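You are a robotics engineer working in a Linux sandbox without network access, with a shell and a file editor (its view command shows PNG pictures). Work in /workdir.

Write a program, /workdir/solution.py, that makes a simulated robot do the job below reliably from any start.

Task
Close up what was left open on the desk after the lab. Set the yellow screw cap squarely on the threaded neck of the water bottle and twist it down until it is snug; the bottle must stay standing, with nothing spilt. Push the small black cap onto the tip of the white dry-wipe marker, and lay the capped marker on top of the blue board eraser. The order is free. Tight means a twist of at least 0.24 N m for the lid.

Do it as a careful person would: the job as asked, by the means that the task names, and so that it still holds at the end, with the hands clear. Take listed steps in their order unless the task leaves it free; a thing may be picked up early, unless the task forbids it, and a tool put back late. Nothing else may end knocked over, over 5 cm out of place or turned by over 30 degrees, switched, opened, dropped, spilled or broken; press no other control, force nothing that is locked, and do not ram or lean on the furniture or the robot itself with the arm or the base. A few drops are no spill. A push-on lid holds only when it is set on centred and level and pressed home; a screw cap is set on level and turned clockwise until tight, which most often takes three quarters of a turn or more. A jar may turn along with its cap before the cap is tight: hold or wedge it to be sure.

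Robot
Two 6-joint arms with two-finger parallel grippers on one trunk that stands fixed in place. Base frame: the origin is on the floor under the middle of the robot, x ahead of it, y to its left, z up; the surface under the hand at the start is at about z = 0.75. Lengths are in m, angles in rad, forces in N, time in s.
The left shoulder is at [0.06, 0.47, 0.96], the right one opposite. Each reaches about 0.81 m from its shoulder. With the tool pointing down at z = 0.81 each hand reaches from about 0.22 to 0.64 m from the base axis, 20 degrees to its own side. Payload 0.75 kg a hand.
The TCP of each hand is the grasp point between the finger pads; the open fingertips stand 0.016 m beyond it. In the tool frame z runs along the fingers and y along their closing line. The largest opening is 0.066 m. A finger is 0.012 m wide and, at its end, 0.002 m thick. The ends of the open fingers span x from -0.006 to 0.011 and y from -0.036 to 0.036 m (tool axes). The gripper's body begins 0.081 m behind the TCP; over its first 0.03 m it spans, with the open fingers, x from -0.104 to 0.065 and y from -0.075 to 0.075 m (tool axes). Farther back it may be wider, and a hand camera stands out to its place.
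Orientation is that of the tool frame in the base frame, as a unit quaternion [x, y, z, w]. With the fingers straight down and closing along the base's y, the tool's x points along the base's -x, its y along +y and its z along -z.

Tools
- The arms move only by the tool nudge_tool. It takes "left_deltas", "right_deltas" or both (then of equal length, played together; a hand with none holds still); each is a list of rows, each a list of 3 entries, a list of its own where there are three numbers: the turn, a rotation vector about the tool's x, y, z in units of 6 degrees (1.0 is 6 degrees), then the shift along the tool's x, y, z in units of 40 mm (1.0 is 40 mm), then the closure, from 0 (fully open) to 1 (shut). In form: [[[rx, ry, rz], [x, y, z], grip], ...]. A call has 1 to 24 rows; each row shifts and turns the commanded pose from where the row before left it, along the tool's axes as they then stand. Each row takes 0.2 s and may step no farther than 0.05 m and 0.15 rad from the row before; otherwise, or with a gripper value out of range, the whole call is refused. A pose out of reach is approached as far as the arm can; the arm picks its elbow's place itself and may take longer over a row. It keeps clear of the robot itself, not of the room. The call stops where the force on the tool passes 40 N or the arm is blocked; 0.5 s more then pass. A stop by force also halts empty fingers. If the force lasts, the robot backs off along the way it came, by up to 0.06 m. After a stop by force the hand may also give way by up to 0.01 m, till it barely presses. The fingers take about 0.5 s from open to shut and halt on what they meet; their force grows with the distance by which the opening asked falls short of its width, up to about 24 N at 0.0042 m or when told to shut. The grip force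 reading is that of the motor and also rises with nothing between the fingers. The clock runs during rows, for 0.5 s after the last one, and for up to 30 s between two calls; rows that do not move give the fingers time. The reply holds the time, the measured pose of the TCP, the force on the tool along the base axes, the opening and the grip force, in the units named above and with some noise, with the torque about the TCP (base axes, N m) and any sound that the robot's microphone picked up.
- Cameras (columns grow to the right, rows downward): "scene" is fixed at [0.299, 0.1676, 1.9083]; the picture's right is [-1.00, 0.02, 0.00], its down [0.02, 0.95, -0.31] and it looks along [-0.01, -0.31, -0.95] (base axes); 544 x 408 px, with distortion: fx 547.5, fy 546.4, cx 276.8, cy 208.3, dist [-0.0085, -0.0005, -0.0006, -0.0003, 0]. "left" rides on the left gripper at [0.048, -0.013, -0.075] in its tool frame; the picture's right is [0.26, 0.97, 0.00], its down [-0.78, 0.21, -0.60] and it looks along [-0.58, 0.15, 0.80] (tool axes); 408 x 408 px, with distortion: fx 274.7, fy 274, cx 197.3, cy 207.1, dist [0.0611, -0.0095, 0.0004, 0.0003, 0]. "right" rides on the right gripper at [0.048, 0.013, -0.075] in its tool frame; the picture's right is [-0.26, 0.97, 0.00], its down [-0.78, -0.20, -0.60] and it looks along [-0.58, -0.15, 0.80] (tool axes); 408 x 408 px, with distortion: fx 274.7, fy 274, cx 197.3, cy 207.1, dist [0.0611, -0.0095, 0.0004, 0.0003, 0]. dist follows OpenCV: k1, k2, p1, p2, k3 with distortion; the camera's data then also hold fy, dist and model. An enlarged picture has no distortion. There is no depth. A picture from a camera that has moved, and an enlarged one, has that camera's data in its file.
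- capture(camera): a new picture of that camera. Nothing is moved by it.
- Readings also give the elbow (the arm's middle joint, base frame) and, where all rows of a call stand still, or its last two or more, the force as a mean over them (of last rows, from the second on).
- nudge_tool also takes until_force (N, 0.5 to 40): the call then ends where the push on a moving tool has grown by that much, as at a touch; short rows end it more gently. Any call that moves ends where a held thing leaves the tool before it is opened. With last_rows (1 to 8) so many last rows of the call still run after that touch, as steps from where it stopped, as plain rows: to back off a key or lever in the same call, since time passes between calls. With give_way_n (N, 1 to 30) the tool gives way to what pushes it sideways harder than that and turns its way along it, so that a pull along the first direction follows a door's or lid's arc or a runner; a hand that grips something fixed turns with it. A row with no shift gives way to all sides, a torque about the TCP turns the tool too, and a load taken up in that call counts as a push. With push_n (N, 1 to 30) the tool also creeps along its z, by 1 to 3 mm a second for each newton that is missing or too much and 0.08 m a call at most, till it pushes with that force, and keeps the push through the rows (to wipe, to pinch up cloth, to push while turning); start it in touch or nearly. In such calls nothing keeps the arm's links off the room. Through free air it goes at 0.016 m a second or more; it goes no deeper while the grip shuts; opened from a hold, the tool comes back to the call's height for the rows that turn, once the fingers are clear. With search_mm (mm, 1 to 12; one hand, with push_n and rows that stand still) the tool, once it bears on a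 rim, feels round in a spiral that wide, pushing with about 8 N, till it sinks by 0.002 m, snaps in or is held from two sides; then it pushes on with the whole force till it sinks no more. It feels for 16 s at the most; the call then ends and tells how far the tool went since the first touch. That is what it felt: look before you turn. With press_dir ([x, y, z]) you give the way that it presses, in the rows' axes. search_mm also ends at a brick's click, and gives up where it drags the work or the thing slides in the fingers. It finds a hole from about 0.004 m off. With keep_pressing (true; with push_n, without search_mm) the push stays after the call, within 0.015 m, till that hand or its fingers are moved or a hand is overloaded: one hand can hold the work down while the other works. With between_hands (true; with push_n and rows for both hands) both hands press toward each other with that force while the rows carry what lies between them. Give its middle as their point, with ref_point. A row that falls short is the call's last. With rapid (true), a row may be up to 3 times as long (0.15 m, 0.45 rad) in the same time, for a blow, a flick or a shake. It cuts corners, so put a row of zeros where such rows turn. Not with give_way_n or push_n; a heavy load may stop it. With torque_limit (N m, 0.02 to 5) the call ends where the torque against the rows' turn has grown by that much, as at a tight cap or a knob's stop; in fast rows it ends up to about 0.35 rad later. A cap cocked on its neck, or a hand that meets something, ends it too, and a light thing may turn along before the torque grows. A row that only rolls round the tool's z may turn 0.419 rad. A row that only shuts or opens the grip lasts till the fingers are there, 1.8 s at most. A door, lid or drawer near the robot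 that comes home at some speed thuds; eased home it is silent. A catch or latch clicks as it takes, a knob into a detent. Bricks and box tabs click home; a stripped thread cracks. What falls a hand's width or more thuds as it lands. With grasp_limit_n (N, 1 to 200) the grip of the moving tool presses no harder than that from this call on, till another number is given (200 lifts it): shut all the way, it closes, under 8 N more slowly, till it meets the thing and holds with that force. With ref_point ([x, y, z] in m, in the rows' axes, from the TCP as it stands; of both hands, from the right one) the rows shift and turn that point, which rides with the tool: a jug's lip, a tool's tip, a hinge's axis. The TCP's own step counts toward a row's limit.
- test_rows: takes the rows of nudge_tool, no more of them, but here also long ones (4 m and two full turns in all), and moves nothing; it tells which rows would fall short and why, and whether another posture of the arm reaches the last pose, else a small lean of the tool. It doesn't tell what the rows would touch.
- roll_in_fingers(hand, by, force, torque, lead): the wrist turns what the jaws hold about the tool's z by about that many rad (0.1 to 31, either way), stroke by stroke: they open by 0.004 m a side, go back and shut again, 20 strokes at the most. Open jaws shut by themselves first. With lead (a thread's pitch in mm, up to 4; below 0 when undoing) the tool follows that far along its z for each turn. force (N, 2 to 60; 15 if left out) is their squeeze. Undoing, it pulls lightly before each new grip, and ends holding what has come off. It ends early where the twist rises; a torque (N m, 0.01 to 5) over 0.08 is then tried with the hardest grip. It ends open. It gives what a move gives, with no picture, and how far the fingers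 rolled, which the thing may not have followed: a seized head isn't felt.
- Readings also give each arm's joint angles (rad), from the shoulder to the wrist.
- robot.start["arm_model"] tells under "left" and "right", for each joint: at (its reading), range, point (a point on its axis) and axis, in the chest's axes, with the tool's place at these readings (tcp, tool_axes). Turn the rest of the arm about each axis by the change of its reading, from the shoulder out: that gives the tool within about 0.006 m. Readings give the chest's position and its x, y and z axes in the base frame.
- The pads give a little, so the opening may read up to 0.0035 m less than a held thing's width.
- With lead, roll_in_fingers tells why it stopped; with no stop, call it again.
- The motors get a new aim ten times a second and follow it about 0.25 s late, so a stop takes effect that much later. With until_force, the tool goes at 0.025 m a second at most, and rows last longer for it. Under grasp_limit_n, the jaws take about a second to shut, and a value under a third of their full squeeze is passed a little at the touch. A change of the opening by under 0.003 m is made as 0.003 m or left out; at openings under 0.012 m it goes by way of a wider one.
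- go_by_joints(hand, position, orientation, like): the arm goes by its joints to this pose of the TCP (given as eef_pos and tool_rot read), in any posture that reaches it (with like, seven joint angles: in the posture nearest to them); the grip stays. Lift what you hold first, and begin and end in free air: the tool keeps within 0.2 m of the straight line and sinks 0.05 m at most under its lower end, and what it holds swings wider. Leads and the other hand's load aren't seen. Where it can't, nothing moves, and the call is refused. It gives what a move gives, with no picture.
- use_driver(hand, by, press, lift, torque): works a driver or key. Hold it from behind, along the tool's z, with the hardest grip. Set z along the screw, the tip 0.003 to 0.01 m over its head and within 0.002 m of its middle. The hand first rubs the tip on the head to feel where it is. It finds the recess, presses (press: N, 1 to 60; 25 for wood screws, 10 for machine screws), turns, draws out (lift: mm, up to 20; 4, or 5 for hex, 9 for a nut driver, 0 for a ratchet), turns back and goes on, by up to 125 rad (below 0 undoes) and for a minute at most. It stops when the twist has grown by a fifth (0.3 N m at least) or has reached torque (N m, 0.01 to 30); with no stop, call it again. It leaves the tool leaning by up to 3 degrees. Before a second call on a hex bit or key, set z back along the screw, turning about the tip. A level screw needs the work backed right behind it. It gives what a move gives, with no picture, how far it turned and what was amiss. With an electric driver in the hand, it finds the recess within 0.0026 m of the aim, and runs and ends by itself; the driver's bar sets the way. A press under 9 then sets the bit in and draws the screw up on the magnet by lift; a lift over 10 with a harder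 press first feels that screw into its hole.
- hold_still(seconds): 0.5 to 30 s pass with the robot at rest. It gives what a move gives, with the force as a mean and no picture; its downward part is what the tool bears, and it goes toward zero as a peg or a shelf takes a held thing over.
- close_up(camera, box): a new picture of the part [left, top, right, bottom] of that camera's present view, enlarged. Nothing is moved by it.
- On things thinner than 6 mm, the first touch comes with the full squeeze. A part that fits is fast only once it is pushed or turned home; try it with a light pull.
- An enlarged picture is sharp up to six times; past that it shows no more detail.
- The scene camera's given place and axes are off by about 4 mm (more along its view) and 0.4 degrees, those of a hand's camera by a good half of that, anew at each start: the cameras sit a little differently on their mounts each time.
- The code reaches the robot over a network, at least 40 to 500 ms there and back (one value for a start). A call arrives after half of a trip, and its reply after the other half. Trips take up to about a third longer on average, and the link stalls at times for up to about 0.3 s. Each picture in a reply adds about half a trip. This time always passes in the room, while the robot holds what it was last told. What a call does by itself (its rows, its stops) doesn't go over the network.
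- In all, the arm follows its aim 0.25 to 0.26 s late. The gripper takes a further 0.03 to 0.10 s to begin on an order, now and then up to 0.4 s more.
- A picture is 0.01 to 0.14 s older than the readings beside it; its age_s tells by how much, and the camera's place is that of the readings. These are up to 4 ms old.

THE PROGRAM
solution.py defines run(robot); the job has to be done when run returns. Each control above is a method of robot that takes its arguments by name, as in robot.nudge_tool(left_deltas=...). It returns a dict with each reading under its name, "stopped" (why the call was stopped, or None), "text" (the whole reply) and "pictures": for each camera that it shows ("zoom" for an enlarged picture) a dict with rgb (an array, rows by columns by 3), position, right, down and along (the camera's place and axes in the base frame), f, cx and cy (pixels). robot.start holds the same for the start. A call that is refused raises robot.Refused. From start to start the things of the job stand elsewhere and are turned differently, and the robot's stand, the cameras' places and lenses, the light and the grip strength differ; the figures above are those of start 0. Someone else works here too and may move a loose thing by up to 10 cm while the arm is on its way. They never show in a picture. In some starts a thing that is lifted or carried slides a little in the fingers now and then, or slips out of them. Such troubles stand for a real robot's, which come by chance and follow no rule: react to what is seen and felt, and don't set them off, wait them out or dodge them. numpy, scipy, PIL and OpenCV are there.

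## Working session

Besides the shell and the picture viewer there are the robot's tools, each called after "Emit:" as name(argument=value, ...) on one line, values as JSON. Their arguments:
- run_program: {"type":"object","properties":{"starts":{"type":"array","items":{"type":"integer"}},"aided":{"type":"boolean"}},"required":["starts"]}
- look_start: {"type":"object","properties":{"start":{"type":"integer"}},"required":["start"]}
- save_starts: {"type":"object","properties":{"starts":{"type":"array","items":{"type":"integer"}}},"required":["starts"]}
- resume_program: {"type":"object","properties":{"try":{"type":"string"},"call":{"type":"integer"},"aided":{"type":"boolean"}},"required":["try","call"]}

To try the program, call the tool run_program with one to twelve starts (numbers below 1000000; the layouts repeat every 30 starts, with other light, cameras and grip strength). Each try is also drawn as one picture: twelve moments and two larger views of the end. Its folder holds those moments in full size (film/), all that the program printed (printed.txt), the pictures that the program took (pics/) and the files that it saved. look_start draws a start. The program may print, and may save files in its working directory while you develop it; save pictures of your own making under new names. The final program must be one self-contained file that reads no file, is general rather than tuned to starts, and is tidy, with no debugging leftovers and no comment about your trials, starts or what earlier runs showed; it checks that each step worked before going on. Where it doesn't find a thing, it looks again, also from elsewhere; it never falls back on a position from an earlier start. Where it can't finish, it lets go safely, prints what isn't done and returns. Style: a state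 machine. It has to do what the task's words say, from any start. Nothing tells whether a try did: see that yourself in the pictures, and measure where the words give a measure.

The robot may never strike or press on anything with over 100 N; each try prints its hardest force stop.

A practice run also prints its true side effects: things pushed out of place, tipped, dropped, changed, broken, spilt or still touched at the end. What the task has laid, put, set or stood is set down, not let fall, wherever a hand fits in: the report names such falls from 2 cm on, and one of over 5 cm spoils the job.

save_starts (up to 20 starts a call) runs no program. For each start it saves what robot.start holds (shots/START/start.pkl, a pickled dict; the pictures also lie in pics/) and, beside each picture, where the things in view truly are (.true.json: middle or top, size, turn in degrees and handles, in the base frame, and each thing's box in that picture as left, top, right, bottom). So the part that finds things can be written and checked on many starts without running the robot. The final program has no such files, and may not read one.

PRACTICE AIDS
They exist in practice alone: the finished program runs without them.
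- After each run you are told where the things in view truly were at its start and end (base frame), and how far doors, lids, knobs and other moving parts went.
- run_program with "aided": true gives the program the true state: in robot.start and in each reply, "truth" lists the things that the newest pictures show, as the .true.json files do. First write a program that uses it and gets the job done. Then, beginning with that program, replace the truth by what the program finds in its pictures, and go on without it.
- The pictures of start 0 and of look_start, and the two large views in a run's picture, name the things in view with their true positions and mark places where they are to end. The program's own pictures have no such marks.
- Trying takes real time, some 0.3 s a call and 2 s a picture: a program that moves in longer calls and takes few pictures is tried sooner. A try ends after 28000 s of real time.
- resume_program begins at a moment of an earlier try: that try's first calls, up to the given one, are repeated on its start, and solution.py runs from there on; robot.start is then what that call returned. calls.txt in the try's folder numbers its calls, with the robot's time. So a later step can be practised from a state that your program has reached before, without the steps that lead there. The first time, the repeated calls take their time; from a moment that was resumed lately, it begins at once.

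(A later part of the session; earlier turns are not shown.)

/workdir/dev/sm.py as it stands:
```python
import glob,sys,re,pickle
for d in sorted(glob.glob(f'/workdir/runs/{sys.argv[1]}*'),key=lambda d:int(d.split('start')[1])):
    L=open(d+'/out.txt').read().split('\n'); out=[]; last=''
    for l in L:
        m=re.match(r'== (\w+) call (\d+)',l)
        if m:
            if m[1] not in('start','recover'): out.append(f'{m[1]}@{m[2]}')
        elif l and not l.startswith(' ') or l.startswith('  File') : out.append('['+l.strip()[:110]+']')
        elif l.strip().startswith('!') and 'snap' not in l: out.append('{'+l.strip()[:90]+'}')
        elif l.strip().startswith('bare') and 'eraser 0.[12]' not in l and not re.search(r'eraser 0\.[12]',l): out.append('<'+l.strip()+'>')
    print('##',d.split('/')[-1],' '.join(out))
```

```bash
cd /workdir; wc -l src/*; ls runs | tail -20; cd dev; python sm.py 032
```

```text
   152 src/a_geometry.py
   385 src/b_vision.py
   347 src/c_arm.py
   300 src/d_things.py
   275 src/e_plan.py
   336 src/f_job.py
   437 src/g_states.py
    10 src/header.txt
  2242 total
030_start102
030_start103
031_start21
031_start32
031_start33
031_start35
031_start38
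031_start39
031_start6
031_start67
032_start41
032_start45
032_start47
032_start48
032_start50
032_start52
032_start54
032_start76
032_start79
032_start83
## 032_start41 survey@6 lay_down@20 stand_up@59 set_cap_on@95 press_cap@139 lay_down@154 lay_on_eraser@195 shift_bottle@238 steady_bottle@340 set_lid_on@372 screw_lid@439 shift_bottle@486 survey@598 finish@607 end@608
## 032_start45 survey@6 lay_down@21 stand_up@56 set_cap_on@96 press_cap@141 lay_on_eraser@159 shift_bottle@188 [shift_bottle: the bottle slides in the fingers] {! 227 None ["right hand out of reach, approached as far as the arm can: row 1 (row 1: the } [recover: the right arm was stopped: out of reach] survey@227 shift_bottle@241 [shift_bottle: the bottle slides in the fingers] survey@287 shift_bottle@299 [shift_bottle: the bottle slides in the fingers] survey@350 shift_bottle@362 [shift_bottle: the bottle slides in the fingers] survey@400 shift_bottle@412 [shift_bottle: the bottle slides in the fingers] survey@459 shift_bottle@471 [shift_bottle: the bottle slides in the fingers] survey@542 [decide: the bottle was not found] survey@562 [decide: the bottle was not found] survey@581 [decide: the bottle was not found] finish@600 [Not done: the bottle's cap is not tight] [Not done: the bottle is not back in its place] end@601
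## 032_start47 survey@6 lay_down@20 stand_up@54 set_cap_on@89 press_cap@128 lay_on_eraser@153 shift_bottle@188 steady_bottle@270 set_lid_on@294 screw_lid@333 shift_bottle@381 survey@470 finish@479 end@480
## 032_start48 survey@6 lay_down@20 stand_up@60 set_cap_on@93 press_cap@181 lay_down@199 lay_on_eraser@241 shift_bottle@274 steady_bottle@398 set_lid_on@421 screw_lid@477 shift_bottle@525 survey@631 finish@640 end@641
## 032_start50 survey@8 lay_down@22 stand_up@60 set_cap_on@94 press_cap@132 lay_down@151 lay_on_eraser@186 shift_bottle@223 steady_bottle@377 set_lid_on@401 screw_lid@439 shift_bottle@484 survey@637 finish@646 end@647
## 032_start52 survey@6 lay_down@24 stand_up@62 set_cap_on@92 press_cap@143 lay_on_eraser@162 shift_bottle@198 steady_bottle@306 set_lid_on@329 screw_lid@389 shift_bottle@435 survey@536 finish@545 end@546
## 032_start54 survey@6 lay_down@20 stand_up@60 set_cap_on@89 press_cap@134 lay_on_eraser@150 shift_bottle@185 steady_bottle@252 set_lid_on@277 screw_lid@314 shift_bottle@358 survey@419 finish@428 end@429
## 032_start76 survey@6 shift_bottle@20 [shift_bottle: the bottle slides in the fingers] survey@67 lay_down@82 stand_up@122 set_cap_on@154 press_cap@195 lay_down@214 lay_on_eraser@249 shift_bottle@283 [shift_bottle: the bottle slides in the fingers] survey@338 shift_bottle@350 <bare 415 bottle 0.85 hand> steady_bottle@416 set_lid_on@443 {! 461 stopped in row 8 (right hand): the held thing left the tool; the commanded pose is n} [set_lid_on: the right arm was stopped: stopped in row 8 (right hand): the held thing left the tool; the comman] survey@471 [decide: there is no room to go on] survey@482 [decide: there is no room to go on] survey@492 [decide: there is no room to go on] finish@502 [Not done: the bottle's cap is not tight] [Not done: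 the bottle is not back in its place] end@503
## 032_start79 survey@4 lay_down@19 stand_up@59 set_cap_on@91 [set_cap_on: the marker cap did not go onto the marker] [recover: the marker cap has slipped out of the fingers] {! 269 None ['heard: thud']} survey@269 [decide: the marker cap was not found] survey@291 [decide: the marker cap was not found] survey@312 [decide: the marker cap was not found] finish@333 [Not done: the marker's cap is not pressed home] [Not done: the marker does not lie on the eraser] [Not done: the bottle's cap is not tight] end@334
## 032_start83 survey@8 lay_down@23 stand_up@58 set_cap_on@100 <bare 108 eraser 1.00 scene> [set_cap_on: the eraser has been moved] survey@108 set_cap_on@124 press_cap@161 lay_on_eraser@181 shift_bottle@221 steady_bottle@287 set_lid_on@320 screw_lid@367 shift_bottle@413 survey@479 finish@488 end@489
```

```bash
cd /workdir; cat src/f_job.py
```

```text
# -------------------------------------------------------------------- skills

RIGHT_ASIDE = Pose([0.3, -0.6, 1.2], pointing(-30 * DEG))
LEFT_ASIDE = Pose([0.2, 0.3, 1.15], pointing(0))
LOOKOUTS = [[Pose(p, pointing(yaw * DEG, lean * DEG)) for *p, yaw, lean in poses] for poses in (
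    [(0.27, -0.33, 1.12, 20, -15), (0.42, -0.34, 1.09, 120, -15), (0.38, -0.22, 1.08, 45, -8),
     (0.25, -0.18, 1.12, -40, -15)],
    [(0.24, -0.38, 1.17, 60, -10), (0.33, -0.4, 1.15, 0, -10), (0.43, -0.2, 1.06, -30, -10),
     (0.33, -0.14, 1.08, -90, -15)])]
BOTTLE_WEIGHT = 4.0
MOST_ALARMS = 2
ANY_SLIDE = np.r_[2 * MM, 0.7 * MM, 2 * MM, 0.01, 0.06, 0.01]
SLIDE_ACROSS = np.r_[3 * MM, 3 * MM, [1e-5] * 4]
SLIDE_DOWN = np.r_[0.3 * MM, 0.3 * MM, 20 * MM, [1e-5] * 3]


def centred(held):
    """The hold after the closing fingers have drawn the thing into their middle."""
    axis, spot = unit(held.axis * [1, 0, 1]), held.local(PADS)[2]
    return Pose((held.p + spot * held.axis) * [1, 0, 1] - spot * axis, frame(axis, [0, 1, 0]))


def fit_in_hand(view, shape, tool, held, spread):
    """Fits a thing that may have shifted between the pads and turned about them."""
    def pose_of(x):
        return tool @ Pose(PADS + x[:3], turn(x[3:])) @ Pose(held.p - PADS, held.R)

    return fit_outline([view], shape.parts, pose_of, spread, 6 * MM)


class Hands:
    """Looking at things, taking them and setting them down."""

    def __init__(self, robot):
        self.robot, self.desk, self.scene = robot, DeskMap(), View(robot.start["pictures"]["scene"])
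        self.right, self.left = Arm(robot, "right", self.desk), Arm(robot, "left", self.desk)
        self.bottle = Thing("bottle", BOTTLE, is_yellow, 0.06)
        self.eraser = Thing("eraser", ERASER, is_blue, 0.2)
        self.lid = Thing("screw cap", LID, is_yellow, 0.25)
        self.marker = Thing("marker", MARKER, is_white, 0.3)
        self.cap = Thing("marker cap", CAP, is_black, 0.45)
        self.room = Room([self.bottle, self.eraser, self.lid, self.marker, self.cap])
        self.views, self.watchful = [], False
        self.carried = self.held = self.first_held = self.grip_width = self.taken_from = self.clip = None

    def scene_box(self, points):
        pixels = self.scene.project(np.array(points))
        return np.maximum(pixels.min(0), 0), np.minimum(pixels.max(0), self.scene.size)

    def scene_view(self, *window):
        return View(self.robot.close_up(camera="scene", box=[int(v) for v in window])["pictures"]["zoom"])

    def map_desk(self):
        """Takes the desk's grain from enlarged pictures of the scene camera."""
        low, high = self.scene_box([[x, y, DESK_Z] for x, y in (
            (0.17, -0.17), (0.51, 0.15), (0.78, -0.12), (0.5, -0.45), (0.17, -0.5))])
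        size = np.array(self.scene.size)
        tile = size / 3
        lefts, tops = (np.clip(np.linspace(a, b - t, int(np.ceil((b - a) / (t - 8)))), 0, s - t)
                       for a, b, t, s in zip(low, high, tile, size))
        for left in lefts:
            for top in tops:
                self.desk.add(self.scene_view(left, top, left + tile[0], top + tile[1]))

    def watch_desk(self, view=None):
        """Checks in a view, by default one of the scene camera, that nobody has moved a thing."""
        if not self.watchful:
            return
        things = self.room.placed()
        if view is None:
            around = [thing.middle + 0.12 * heading(a) for thing in things for a in np.arange(4) * np.pi / 2]
            view = self.scene_view(*np.ravel(self.scene_box(around)))
        if self.carried:
            view.hide(self.right.pose.place(self.load()), 3)
        for thing in things:
            if thing.alarms < MOST_ALARMS and thing.is_gone(without(view, set(things) - {thing})):
                before, thing.alarms = thing.pose, thing.alarms + 1
                thing.find([view])
                thing.pose = thing.pose or before
                raise Setback(f"the {thing.name} has been moved")

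    def look_around(self):
        """Finds all things from above, from further places if one is missing."""
        self.views = []
        for lookouts in LOOKOUTS:
            for lookout in lookouts:
                self.travel(self.right, lookout)
                self.right.grip(FULL_OPENING)
                self.views.append(self.right.look())
            self.find_things()
            if not self.missing():
                break
        views = [without(view, self.room.placed()) for view in self.views]
        self.room.find_platform(views)
        self.room.map_bare_desk(views)

    def find_things(self):
        bottle, marker, views = self.bottle, self.marker, self.views
        bottle.find(views, CLOSED_BOTTLE)
        if bottle.pose is None or coverage(views, is_yellow, bottle.pose.place(turned((6, 216)))) < 0.6:
            bottle.find(views, BOTTLE)
        views = [without(view, [] if bottle.pose is None else [bottle]) for view in views]
        self.eraser.find(views)
        marker.find(views, MARKER, CAPPED_MARKER)
        if marker.pose is not None:
            marker.shape = CAPPED_MARKER if darkness(views, marker.pose, 0.107) > 0.65 else MARKER
        for loose, is_off in ((self.lid, bottle.shape is BOTTLE), (self.cap, marker.shape is MARKER)):
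            if is_off:
                loose.find(views)
            else:
                loose.pose = None

    def missing(self):
        put_on = {self.lid: self.bottle.shape is CLOSED_BOTTLE, self.cap: self.marker.shape is CAPPED_MARKER}
        return [thing for thing in self.room.things if thing.pose is None and not put_on.get(thing)]

    def load(self):
        """Points on what the right hand carries, in its tool frame."""
        return self.held.place(self.carried.shape.points) if self.carried else None

    def way(self, arm, goal, level=False):
        other, load = (self.left, self.load()) if arm is self.right else (self.right, None)
        self.room.mind(other, other.pose)
        legs = self.room.route(arm, arm.pose, goal, arm.opening, load, level=level)
        if legs is None:
            raise Setback(f"no clear way for the {arm.side} arm")
        return legs

    def travel(self, arm, goal):
        for leg in self.way(arm, goal):
            arm.follow([arm.joints(pose) for pose in leg])
        self.watch_desk()

    def carry_low(self, goal):
        """Carries the bottle just clear of the desk, in short steps, watching whether it slides down."""
        arm, height = self.right, DESK_Z + lift_for(BOTTLE)
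        stops = [arm.pose] + [pose for leg in self.way(arm, goal, level=True) for pose in leg]
        steps = [first.toward(second, share) for first, second in zip(stops, stops[1:]) for share in (0.5, 1)]
        for step in steps:
            arm.follow([arm.joints(raised(step, height - (step @ self.held).p[2]))])
            self.watch_bottle()
            arm.weight = np.clip(arm.weight + 0.2 * (height - (arm.pose @ self.held).p[2]) / MM, 0.1, 10)

    def watch_bottle(self):
        if not self.sight_in_hand() or self.held.p[2] > self.first_held.p[2] + 4 * MM:
            raise Setback("the bottle slides in the fingers")

    def close_view(self, shape, pose, margin):
        points = pose.place(np.vstack([part.body for part in shape.parts]))
        middle = (points.min(0) + points.max(0)) / 2
        return self.right.look(middle, 2 * (np.linalg.norm(points - middle, axis=1).max() + margin))

    def sight(self, thing, support=None, search=8 * MM):
        """Measures where a thing stands, close to where it is thought to be; gives the picture."""
        self.watch_desk(self.right.look())
        view = self.unblocked(self.close_view(thing.shape, thing.pose, search + 4 * MM), thing, support)
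        fit = fit_resting([view], thing.shape, thing.pose, search)
        lacks_band = (thing is self.marker and not thing.upright and shows_band(view, fit.pose)
                      and band_contrast([view], fit.pose) < 0.25)
        if not fit.holds(0.18, 0.33) or lacks_band:
            raise Setback(f"the {thing.name} is not where it was")
        thing.pose = fit.pose
        return view

    def unblocked(self, view, thing, support):
        """The right camera's view, with the load and the things marked that stand in front of this one."""
        view = self.room.unblocked(view, thing, support)
        if self.carried:
            view.hide((view.pose @ self.right.camera.inverse()).place(self.load()), int(1 + view.K[0, 0] / 120))
        return view

    def go_to_see(self, thing, stops, support=None):
        """Goes to that tool pose of those given which shows a thing best and nearest; tells whether any shows it."""
        arm, options = self.right, []
        for stop in stops:
            if self.room.clearance(arm, stop, arm.opening, self.load()) > 8 * MM:
                view = self.unblocked(arm.preview(stop), thing, support)
                share, distance = thing.share_in(view), np.linalg.norm(thing.middle - view.pose.p)
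                if share > 0.35:
                    options.append((min(share, 0.8) - 2 * distance - 0.08 * effort(arm, arm.pose, stop), stop))
        if options:
            self.travel(arm, max(options, key=lambda option: option[0])[1])
        return bool(options)

    def examine(self, thing, support=None):
        """Goes to a place above a thing and looks how it stands; of a cap, also where its mouth and clip are."""
        top = flat(thing.middle) + thing.pose.place(thing.shape.points)[:, 2].max() * UP
        is_cap = thing.shape in (CAP, LID)
        stops = [Pose(top + height * UP - back * heading(yaw), pointing(yaw))
                 for height, back in ((0.07, 0.04), (0.15, 0.04), (0.25, 0.04), (0.07, 0.07), (0.12, 0.11))
                 for yaw in np.arange(0, 2 * np.pi, np.pi / 6)]
        if is_cap:
            stops = [stop for stop in stops
                     if abs(end_on(thing.shape, thing.pose, stop.place(self.right.camera.p))) > 0.48]
        self.go_to_see(thing, stops, support)
        view = self.sight(thing, support)
        if is_cap:
            thing.pose = by_mouth(view, thing.shape, thing.pose)
        if thing is self.cap:
            self.clip = clip_direction(view, thing.pose) if thing.upright else None

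    def still_holds(self):
        return abs(self.right.opening - self.grip_width) < 4 * MM

    def check_hold(self):
        if not self.still_holds():
            raise Setback(f"the {self.carried.name} has slipped out of the fingers")

    def sight_in_hand(self, spread=None):
        """Measures how the carried thing sits in the fingers; tells whether it could be made out."""
        self.check_hold()
        if spread is None:
            spread = SLIDE_DOWN if self.carried is self.bottle else ANY_SLIDE
        shape, tool = self.carried.shape, self.right.pose
        view = self.close_view(shape, tool @ self.held, 10 * MM)
        for slide in (0, 5 * MM, 10 * MM, 15 * MM):
            guess = tool.inverse() @ (tool @ self.held).moved(-slide * UP)
            fit = fit_in_hand(view, shape, tool, guess, spread)
            if fit.holds(0.25, 0.7 if slide else 0.5):
                self.held = tool.inverse() @ fit.pose
                return True
        return False

    def close_on(self, arm, thing, grasp, limit=200):
        """Brings the open fingers the last way around a thing and shuts them."""
        tool = tool_for(thing.pose, grasp.held, grasp.tool.R[:, 1])
        arm.move(backed(tool, 4 * MM), 0.01)
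        arm.settle(tool, 0.7 * MM)
        arm.grip(0, limit)
        if not -6 * MM < arm.opening - width_in(thing.shape, grasp.held) < 4 * MM:
            raise Setback(f"the fingers did not close on the {thing.name} as expected")

    def seize(self, thing, grasp, support=None):
        """Takes hold of a thing with the right hand, looking at it on the way."""
        arm, opening = self.right, opening_for(thing.shape, grasp.held)
        for distance in (0.1, BACK_OFF):
            stop = backed(tool_for(thing.pose, grasp.held, grasp.tool.R[:, 1]), distance)
            if distance == BACK_OFF or self.room.clearance(arm, stop, opening) > 4 * MM:
                arm.grip(opening)
                self.travel(arm, stop)
                self.sight(thing, support)
        self.close_on(arm, thing, grasp)
        self.carried, self.held, self.grip_width = thing, centred(arm.pose.inverse() @ thing.pose), arm.opening
        self.taken_from, thing.pose = thing.pose, None

    def take(self, thing, grasp, support=None):
        arm = self.right
        self.seize(thing, grasp, support)
        if thing is self.bottle:
            self.sight_in_hand(SLIDE_ACROSS)
            arm.weight = BOTTLE_WEIGHT
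        self.first_held = self.held
        arm.move(raised(arm.pose, lift_for(thing.shape)), 0.01)
        self.sight_in_hand()

    def let_go(self):
        """Opens the fingers and draws them back."""
        arm, shape = self.right, self.carried.shape
        self.carried, arm.weight = None, 0.0
        arm.grip(opening_for(shape, self.held))
        arm.move(backed(arm.pose), 0.01)

    def put(self, goal, closing, support=None):
        """Carries the thing to a goal pose, on the desk or on a support, and sets it down there."""
        arm, thing, lift = self.right, self.carried, lift_for(self.carried.shape)
        if support is not None:
            on_support, over = support.pose.inverse() @ goal, tool_for(goal, self.held, closing)
            aside = np.linspace(-0.1, 0.1, 5)
            if self.go_to_see(support, [over.moved([x, y, z]) for x in aside for y in aside for z in (lift, 0.1)]):
                self.sight(support)
            goal = support.pose @ on_support
        self.travel(arm, raised(tool_for(goal, self.held, closing), lift))
        self.watch_desk(arm.look())
        self.sight_in_hand()
        tool = tool_for(goal, self.held, closing)
        if self.room.clearance(arm, tool, arm.opening, None, support, arm.joints(tool)) < -4 * MM:
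            raise Setback(f"the {thing.name} has slid too far in the fingers")
        arm.hover(tool, 4 * MM, 0.8 * MM, self.held.p if goal.axis[2] > 0.9 else PADS)
        for _ in range(3):
            if arm.pose.p[2] > tool.p[2] - MM:
                arm.dip(arm.pose.p[2] - tool.p[2] + 2 * MM)
        self.check_hold()
        thing.pose = Pose(goal.p + flat((arm.pose @ self.held).p - goal.p), goal.R)
        self.let_go()

    def put_back(self):
        """Sets the carried thing down where it was taken, or at the nearest place where the hand can."""
        arm, thing, origin = self.right, self.carried, self.taken_from
        if thing is self.bottle:
            return self.put(standing((arm.pose @ self.held).p), arm.pose.R[:, 1])
        goals = [origin]
        for spot in self.room.spots(thing, thing.shape.length / 2 + 0.02, 0, arm.pose.p)[:40:2]:
            goals += ([lying(thing.shape, spot, a) for a in np.arange(0, 2 * np.pi, np.pi / 4)]
                      if thing is self.marker else [Pose(origin.p + flat(spot - origin.p), origin.R)])
        for goal in goals:
            tools = [tool for tool in tools_for(goal, self.held)
                     if self.room.ease(arm, thing, self.held, tool) is not None]
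            if tools:
                return self.put(goal, min(tools, key=lambda tool: effort(arm, arm.pose, tool)).R[:, 1])
        self.put(origin, arm.pose.R[:, 1])

    def height_over(self, base):
        return (self.right.pose @ self.held).p[2] - base.pose.p[2]

    def mate(self, base, closing, top, rim):
        """Lowers the carried cap over its base, again and again until it sinks past the rim."""
        arm = self.right

        def tool_at(height, aside=0.0):
            return tool_for(base.pose.moved(UP * height + aside), self.held, closing)

        def sinks_past(height, within, aside=0.0):
            arm.hover(tool_at(height - MM, aside), 5 * MM, within, self.held.p)
            for least in (1.0, 2.5):
                arm.dip(self.height_over(base) - height + 5.5 * MM)
                self.check_hold()
                if not height - 2.5 * MM < self.height_over(base) < height - least * MM:
                    break
            return self.height_over(base) < height - 2.5 * MM

        self.travel(arm, tool_at(top + 0.03))
        self.sight(base)
        for attempt in range(4):
            arm.move(tool_at(top + 0.012), 0.006)
            if not self.sight_in_hand():
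                raise Setback(f"the {self.carried.name} sits badly in the fingers")
            self.sight(base, search=4 * MM)
            if top > rim and not sinks_past(top, 0.8 * MM):
                continue
            for index in range(5):
                aside = heading(2.4 * index + attempt) * (index > 1) * (0.7 + 0.3 * attempt) * MM
                if sinks_past(rim, 0.45 * MM, aside):
                    return
        raise Setback(f"the {self.carried.name} did not go onto the {base.name}")
```

```bash
cd /workdir; cat src/g_states.py
```

```text
# ------------------------------------------------------------- state machine

LID_HOLD, CAP_HOLD, NECK_HOLD = top_hold(3 * MM), top_hold(12 * MM), top_hold(0.187)
TURNING_HOLD = top_hold(LID_SEAT + 3 * MM)
PRESS_HOLD, PRESS_OPENING = top_hold(CAPPED_MARKER.length), 8 * MM
STEADY_HOLD = hold(98 * DEG, 0.152, 2 * MM)
LEVEL_ANGLES = (90, 75, 105, 65, 115, 57, 123, -90, -75, -105, -65, -115, -57, -123)
SideHolds = namedtuple("SideHolds", "level raising lowering")
MARKER_HOLDS = SideHolds(side_holds(MARKER, LEVEL_ANGLES, (0.062, 0.04)),
                         side_holds(MARKER, (-135, -130, -125), (0.046,)),
                         side_holds(MARKER, (125, 130, 135), (0.058,)))
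SIDE_HOLDS = {MARKER: MARKER_HOLDS, CAPPED_MARKER: MARKER_HOLDS} | {
    shape: SideHolds(side_holds(shape, LEVEL_ANGLES, (shape.length / 2,)),
                     side_holds(shape, (-135, -130, -140), (height,)),
                     side_holds(shape, (-45, -50, -40), (shape.length - height,)))
    for shape, height in ((CAP, 0.02), (LID, 0.0095))}
CLIP_OVERHANG = 0.015
BETWEEN_HANDS = np.array([0.38, -0.14])
WRIST_UNWOUND, WRIST_WOUND = -2.7, 2.8
SNUG, TIGHT = 0.3, 0.48
MOST_SETBACKS, MOST_DEAD_ENDS, MOST_STEPS = 16, 2, 200


def first_possible(options):
    for state, planner in options:
        plan = planner()
        if plan:
            return state, plan
    return None


class Job(Hands):
    """Each state does one step and gives the next state; `decide` picks it from what is known."""

    def __init__(self, robot):
        super().__init__(robot)
        self.plan = self.home = None
        self.capped = self.tight = self.inspected = False
        self.turned, self.setbacks, self.dead_ends = 0.0, 0, 0

    def step(self, state):
        try:
            return state()
        except (Setback, self.robot.Refused) as trouble:
            print(f"{state.__name__}: {trouble}")
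            self.setbacks, self.watchful = self.setbacks + 1, False
            for arm in (self.right, self.left):
                if isinstance(trouble, self.robot.Refused):
                    arm.reset_command()
            if state == self.finish:
                return None
            return self.recover if self.setbacks <= MOST_SETBACKS and self.dead_ends <= MOST_DEAD_ENDS else self.finish

    # What is done, and what can be done next

    def marker_is_laid(self):
        if not self.capped or self.marker.pose is None or self.eraser.pose is None or self.marker.upright:
            return False
        x, y, z = np.abs(self.eraser.pose.local(self.marker.middle))
        return x < 0.035 and y < 0.015 and z > ERASER.length

    def bottle_is_home(self):
        return self.bottle.pose is not None and np.linalg.norm(self.bottle.pose.p - self.home.p) < 0.04

    def left_to_do(self):
        parts = {"the marker's cap is not pressed home": self.capped,
                 "the marker does not lie on the eraser": self.marker_is_laid(),
                 "the bottle's cap is not tight": self.tight,
                 "the bottle is not back in its place": self.home is None or self.bottle_is_home()}
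        return [text for text, done in parts.items() if not done]

    def within_reach(self, spots):
        return [spot for spot in spots if 0.3 < np.linalg.norm(flat(spot - self.right.shoulder)) < 0.53]

    def cap_grasps(self):
        return self.room.grasps(self.right, self.cap, [CAP_HOLD],
                                allowed=lambda tool: self.clip is None or abs(tool.R[:, 1] @ self.clip) < 0.55)

    def closing_over(self, base, held, heights, roll=0.0):
        """The best closing line for holding a cap over its base, the wrist rolled about so far; or None."""
        arm, options = self.right, []
        for tool in tools_for(base.pose.moved(UP * heights[0]), held):
            with self.room.supposing(base, None):
                spare = min(self.room.clearance(arm, raised(tool, h - heights[0]), 0.048) for h in heights)
            if spare >= 0:
                options.append((min(spare, 0.015) - 0.01 * abs(joints_for(arm.shoulder, tool)[5] - roll), tool))
        return max(options, key=lambda option: option[0])[1].R[:, 1] if options else None

    def closing_over_marker(self):
        return self.closing_over(self.marker, CAP_HOLD, (CAP_SEAT, NIB_TOP + 0.03))

    def closing_over_bottle(self):
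        return self.closing_over(self.bottle, LID_HOLD, (LID_SEAT, NECK_TOP + 0.03), WRIST_UNWOUND)

    def cap_is_free(self):
        return self.cap.pose is None or bool(self.cap_grasps())

    def lid_is_free(self):
        return self.lid.pose is None or bool(self.room.grasps(self.right, self.lid, [LID_HOLD]))

    def lid_can_be_freed(self):
        with self.room.supposing(self.bottle, None):
            return self.lid_is_free() or not self.lid.upright

    def can_be_capped(self):
        return self.closing_over_marker() is not None and self.cap_is_free()

    def plan_standing(self, thing, then):
        grasps = self.room.grasps(self.right, thing, SIDE_HOLDS[thing.shape].raising) if thing.lies else []
        spots = self.within_reach(self.room.spots(thing, 0.05, 0.12, thing.middle)) if grasps else []
        return self.room.transfer(self.right, thing, grasps, [standing(spot) for spot in spots[:60:2]], then=then)

    def laying_grasps(self, thing):
        holds = SIDE_HOLDS[thing.shape]
        return self.room.grasps(self.right, thing, holds.level if thing.lies else holds.lowering)

    def plan_laying(self, thing, then):
        spots = self.within_reach(self.room.spots(thing, 0.07, 0.12, thing.middle))
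        goals = [lying(thing.shape, spot, a) for spot in spots[:42:3] for a in np.arange(0, 2 * np.pi, np.pi / 8)]
        return self.room.transfer(self.right, thing, self.laying_grasps(thing), goals, then=then)

    def standing_step(self, thing, then):
        """Stands a thing on its foot, or first lays it where and how that can be done."""
        def stand():
            return self.plan_standing(thing, then)

        return first_possible([(self.stand_up, stand), (self.lay_down, lambda: self.plan_laying(thing, stand))])

    def places_on_eraser(self):
        """Poses along the eraser's top: in its middle, or aside and rolled so that the hand leans that way.

        The cap's clip stands out over the end, for a marker that lies on its clip may roll off later.
        """
        eraser = self.eraser.pose
        poses = [lying(CAPPED_MARKER, eraser.p + CLIP_OVERHANG * along, azimuth(along), DESK_Z + ERASER.length)
                 for along in (eraser.R[:, 0], -eraser.R[:, 0])]
        return [pose @ Pose([side * aside * MM, 0, 0], rot_z(-side * roll * DEG))
                for aside, roll in ((0, 0), (4, 0), (7, 0), (7, 8), (7, 15), (7, 22), (9, 26))
                for pose in poses for side in ((1, -1) if aside else (1,))]

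    def eraser_is_free(self):
        for goal in self.places_on_eraser():
            if any(self.room.ease(self.right, self.marker, held, tool, self.eraser) is not None
                   for held in MARKER_HOLDS.level for tool in tools_for(goal, held)):
                with self.room.supposing(self.marker, goal):
                    if self.lid_can_be_freed():
                        return True
        return False

    def plan_onto_eraser(self):
        return self.room.transfer(self.right, self.marker, self.laying_grasps(self.marker), self.places_on_eraser(),
                                  self.eraser, self.lid_can_be_freed)

    def plan_bottle(self, spots, then=None):
        bottle = self.bottle
        return self.room.transfer(self.right, bottle, self.room.grasps(self.right, bottle, [NECK_HOLD]),
                                  [standing(spot) for spot in spots], then=then)

    def steadying_grasp(self):
        """A hold of the left hand on the bottle that lets the right hand fetch and turn the screw cap."""
        room, found = self.room, None
        room.other_arm = None
        for grasp in room.grasps(self.left, self.bottle, [STEADY_HOLD])[:3]:
            if min(room.clearance(self.left, backed(grasp.tool, d), FULL_OPENING) for d in (0.07, 0.1)) > 0:
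                room.mind(self.left, grasp.tool)
                if self.lid_is_free() and self.closing_over_bottle() is not None:
                    found = grasp
                    break
        room.mind(self.left, self.left.pose)
        return found

    def marker_step(self):
        """The next state of the marker's job with its plan, or None where there is no room for it."""
        if self.cap.pose is not None and not self.cap.upright:
            return self.standing_step(self.cap, self.cap_is_free)
        with self.room.supposing(self.marker, None):
            if not (self.eraser_is_free() if self.capped else self.cap_is_free()):
                return None
        if self.capped:
            return first_possible([(self.lay_on_eraser, self.plan_onto_eraser),
                                   (self.lay_down, lambda: self.plan_laying(self.marker, self.plan_onto_eraser))])
        if self.marker.upright and self.can_be_capped():
            return self.press_cap if self.cap.pose is None else self.set_cap_on, None
        return self.standing_step(self.marker, self.can_be_capped)

    def bottle_step(self):
        """The next state of the bottle's job with its plan, or None."""
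        if self.tight:
            spots = [self.home.p + d * heading(a) for d in (0, 0.015, 0.03) for a in np.arange(6 if d else 1)]
            return first_possible([(self.shift_bottle, lambda: self.plan_bottle(spots))])
        spots = self.room.spots(self.bottle, 0.05, 0.06, BETWEEN_HANDS)
        if self.lid.pose is not None and not self.lid.upright:
            return self.righting_lid() or self.room_making_step(self.righting_lid)
        return first_possible([(self.steady_bottle, self.steadying_grasp),
                               (self.shift_bottle, lambda: self.plan_bottle(spots[:120], self.steadying_grasp))])

    def righting_lid(self):
        return self.standing_step(self.lid, self.lid_is_free)

    def room_making_step(self, then=None):
        """Sets the bottle aside where it is in the way of another step, by default the marker's."""
        spots = self.room.spots(self.bottle, 0.05, 0.06, self.bottle.middle)
        return first_possible([(self.shift_bottle, lambda: self.plan_bottle(spots[:200:4], then or self.marker_step))])

    # States

    def start(self):
        self.left.move(LEFT_ASIDE, 0.04)
        self.travel(self.right, RIGHT_ASIDE)
        self.map_desk()
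        return self.survey

    def survey(self):
        self.watchful = False
        self.look_around()
        self.capped &= self.marker.shape is CAPPED_MARKER
        self.tight &= self.bottle.shape is CLOSED_BOTTLE
        for loose in (self.lid, self.cap):
            if loose.pose is not None:
                self.examine(loose)
        self.inspected = self.watchful = True
        return self.decide

    def decide(self):
        if not self.left_to_do():
            return self.finish if self.inspected else self.survey
        missing, planners = self.missing(), []
        if not self.marker_is_laid() and not {self.marker, self.cap, self.eraser} & set(missing):
            planners = [self.marker_step] + [self.room_making_step] * (self.bottle not in missing)
        if not {self.bottle, self.lid} & set(missing) and not (self.tight and self.bottle_is_home()):
            planners.insert(1 if self.capped and not self.tight else len(planners), self.bottle_step)
        self.room.mind(self.left, self.left.pose)
        for planner in planners:
            self.room.patience = 1500
            step = planner()
            if step:
                self.inspected, self.dead_ends, (state, self.plan) = False, 0, step
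                return state
        self.dead_ends += 1
        raise Setback(f"the {missing[0].name} was not found" if missing else "there is no room to go on")

    def carry_out(self):
        thing, grasp, goal, tool, support = self.plan
        self.take(thing, grasp)
        self.put(goal, tool.R[:, 1], support)

    def lay_down(self):
        self.carry_out()
        self.examine(self.plan.thing)
        return self.decide

    def stand_up(self):
        self.carry_out()
        self.examine(self.plan.thing)
        return self.decide

    def set_cap_on(self):
        arm, marker = self.right, self.marker
        closing, arm.heard = self.closing_over_marker(), ""
        self.take(self.cap, self.cap_grasps()[0])
        if self.grip_width > 2 * CAP.radius + 0.3 * MM:
            raise Setback("the fingers hold the marker cap by its clip")
        self.mate(marker, closing, NIB_TOP, NOSE_TOP)
        arm.dip(self.height_over(marker) - CAP_SEAT + MM)
        arm.bear(tool_for(marker.pose, self.held, closing), 0)
        marker.shape = CAPPED_MARKER
        self.let_go()
        return self.press_cap

    def press_cap(self):
        """Presses on the cap's top with the fingertips, harder and harder until it snaps home."""
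        arm, marker = self.right, self.marker
        if np.linalg.norm(flat(arm.pose.p - marker.pose.p)) > 0.015:
            self.travel(arm, backed(tool_for(marker.pose, PRESS_HOLD, self.closing_over_marker())))
        self.sight(marker)
        arm.grip(PRESS_OPENING)
        tool = tool_for(marker.pose, PRESS_HOLD, arm.pose.R[:, 1])
        arm.hover(tool, 4 * MM, 0.7 * MM)
        arm.dip(arm.pose.p[2] - tool.p[2] + MM)
        for push in range(3, 34, 3):
            arm.bear(tool, push)
            self.capped = "snap" in arm.heard
            if self.capped or arm.pose.p[2] < tool.p[2] - 6 * MM:
                break
        for share in (0.5, 0):
            arm.bear(tool, share * push)
        arm.move(raised(tool, 0.03), 0.008)
        arm.grip(FULL_OPENING)
        self.sight(marker)
        if not self.capped:
            raise Setback("the marker cap did not snap home")
        return self.decide

    def lay_on_eraser(self):
        self.carry_out()
        self.sight(self.marker, self.eraser, 0.014)
        return self.decide

    def shift_bottle(self):
        bottle, grasp, goal, tool, _ = self.plan
        self.home = self.home or bottle.pose
        self.take(bottle, grasp)
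        self.watch_bottle()
        self.carry_low(raised(tool_for(goal, self.held, tool.R[:, 1]), lift_for(BOTTLE)))
        self.put(goal, tool.R[:, 1])
        self.sight(bottle)
        return self.decide

    def steady_bottle(self):
        arm, grasp = self.left, self.plan
        self.examine(self.bottle)
        self.home = self.home or self.bottle.pose
        for distance, height in ((0.1, 0.08), (0.1, 0), (BACK_OFF, 0)):
            tool = tool_for(self.bottle.pose, grasp.held, grasp.tool.R[:, 1])
            self.travel(arm, raised(backed(tool, distance), height))
            arm.look()
        if not arm.sightings:
            raise Setback("the left hand's camera did not find the desk")
        self.sight(self.bottle)
        self.close_on(arm, self.bottle, grasp)
        self.sight(self.bottle)
        self.room.mind(arm, arm.pose)
        return self.set_lid_on if self.bottle.shape is BOTTLE else self.grip_lid

    def set_lid_on(self):
        closing, grasps = self.closing_over_bottle(), self.room.grasps(self.right, self.lid, [LID_HOLD])
        if closing is None or not grasps:
            raise Setback("there is no room to set the screw cap on")
        self.take(self.lid, grasps[0])
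        self.mate(self.bottle, closing, NECK_TOP, NECK_TOP)
        self.bottle.shape, self.turned, self.carried = CLOSED_BOTTLE, 0.0, None
        return self.screw_lid

    def grip_lid(self):
        """Takes the screw cap on the bottle anew, with the wrist turned back."""
        arm, bottle, closing = self.right, self.bottle, self.closing_over_bottle()
        if closing is None:
            raise Setback("there is no room to turn the screw cap")
        grasp = Grasp(TURNING_HOLD, tool_for(bottle.pose, TURNING_HOLD, closing), 0)
        arm.grip(opening_for(LID, LID_HOLD))
        self.travel(arm, backed(grasp.tool))
        self.sight(bottle)
        self.close_on(arm, bottle, grasp)
        self.held, self.grip_width = centred(arm.pose.inverse() @ bottle.pose.moved(UP * LID_SEAT)), arm.opening
        return self.screw_lid

    def turn_lid(self, angle, push=0):
        """Turns the screw cap clockwise about the bottle's axis."""
        arm = self.right
        closing = rot_z(-angle - arm.command[5] + arm.q[5]) @ arm.pose.R[:, 1]
        arm.bear(tool_for(self.bottle.pose.moved(UP * LID_SEAT), self.held, closing), push)
        self.turned += angle
        if not self.still_holds():
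            raise Setback("the fingers have lost the screw cap")

    def screw_lid(self):
        """Turns in wide steps while the cap runs down and in small ones as the twist rises."""
        arm, last, twist, snug_since = self.right, 0.0, 0.0, None
        while twist < TIGHT and (snug_since is None or self.turned < snug_since + 60 * DEG):
            if arm.q[5] > WRIST_WOUND:
                self.release_lid()
                return self.grip_lid
            if self.turned > 720 * DEG:
                return self.lift_lid_off
            self.turn_lid(2.5 * DEG if twist > 0.15 or last > 0.2 else 10 * DEG, 3 if self.turned < 50 * DEG else 0)
            last, twist = arm.twist, (last + arm.twist) / 2
            snug_since = (snug_since or self.turned) if twist > SNUG else None
        if self.turned < 120 * DEG and self.height_over(self.bottle) > LID_SEAT + 2.5 * MM:
            return self.lift_lid_off
        self.tight = True
        arm.relax()
        self.release_bottle()
        self.release_lid()
        self.sight(self.bottle)
        self.park_left()
        return self.decide

    def lift_lid_off(self):
        """Turns a screw cap back that jams or does not take the thread, and lifts it for a new try."""
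        arm = self.right
        while self.turned > 0 and arm.q[5] > WRIST_UNWOUND:
            self.turn_lid(-10 * DEG)
        self.bottle.shape, self.carried = BOTTLE, self.lid
        arm.move(raised(arm.pose, 0.025), 0.005)
        raise Setback("the screw cap did not run down its thread")

    def release_lid(self):
        self.right.relax()
        self.right.grip(opening_for(LID, LID_HOLD))
        self.right.move(backed(self.right.pose), 0.01)

    def release_bottle(self):
        arm = self.left
        if arm.closure > 0:
            arm.relax()
            arm.grip(FULL_OPENING)
            arm.move(raised(arm.pose, 8 * MM), 0.004)
            arm.move(backed(arm.pose, 0.06), 0.01)

    def park_left(self):
        if np.linalg.norm(self.left.pose.p - LEFT_ASIDE.p) > 0.05:
            self.travel(self.left, LEFT_ASIDE)

    def clear_hands(self):
        """Sets down what the right hand still holds, and lets go with both hands."""
        arm = self.right
        if self.carried and self.still_holds():
            self.put_back()
        elif arm.closure == 1:
            self.carried, arm.weight = None, 0.0
            arm.relax()
            arm.grip(min(arm.opening + 0.016, FULL_OPENING))
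            arm.move(backed(arm.pose, 0.03), 0.01)
        self.release_bottle()
        self.park_left()

    def recover(self):
        self.clear_hands()
        return self.survey if self.desk.wood.any() else self.start

    def finish(self):
        self.watchful = False
        for text in self.left_to_do():
            print("Not done:", text)
        self.clear_hands()
        self.travel(self.right, LOOKOUTS[0][0])
        return None


def run(robot):
    job = Job(robot)
    state = job.start
    for _ in range(MOST_STEPS):
        state = job.step(state)
        if state is None:
            return
    job.step(job.finish)
```

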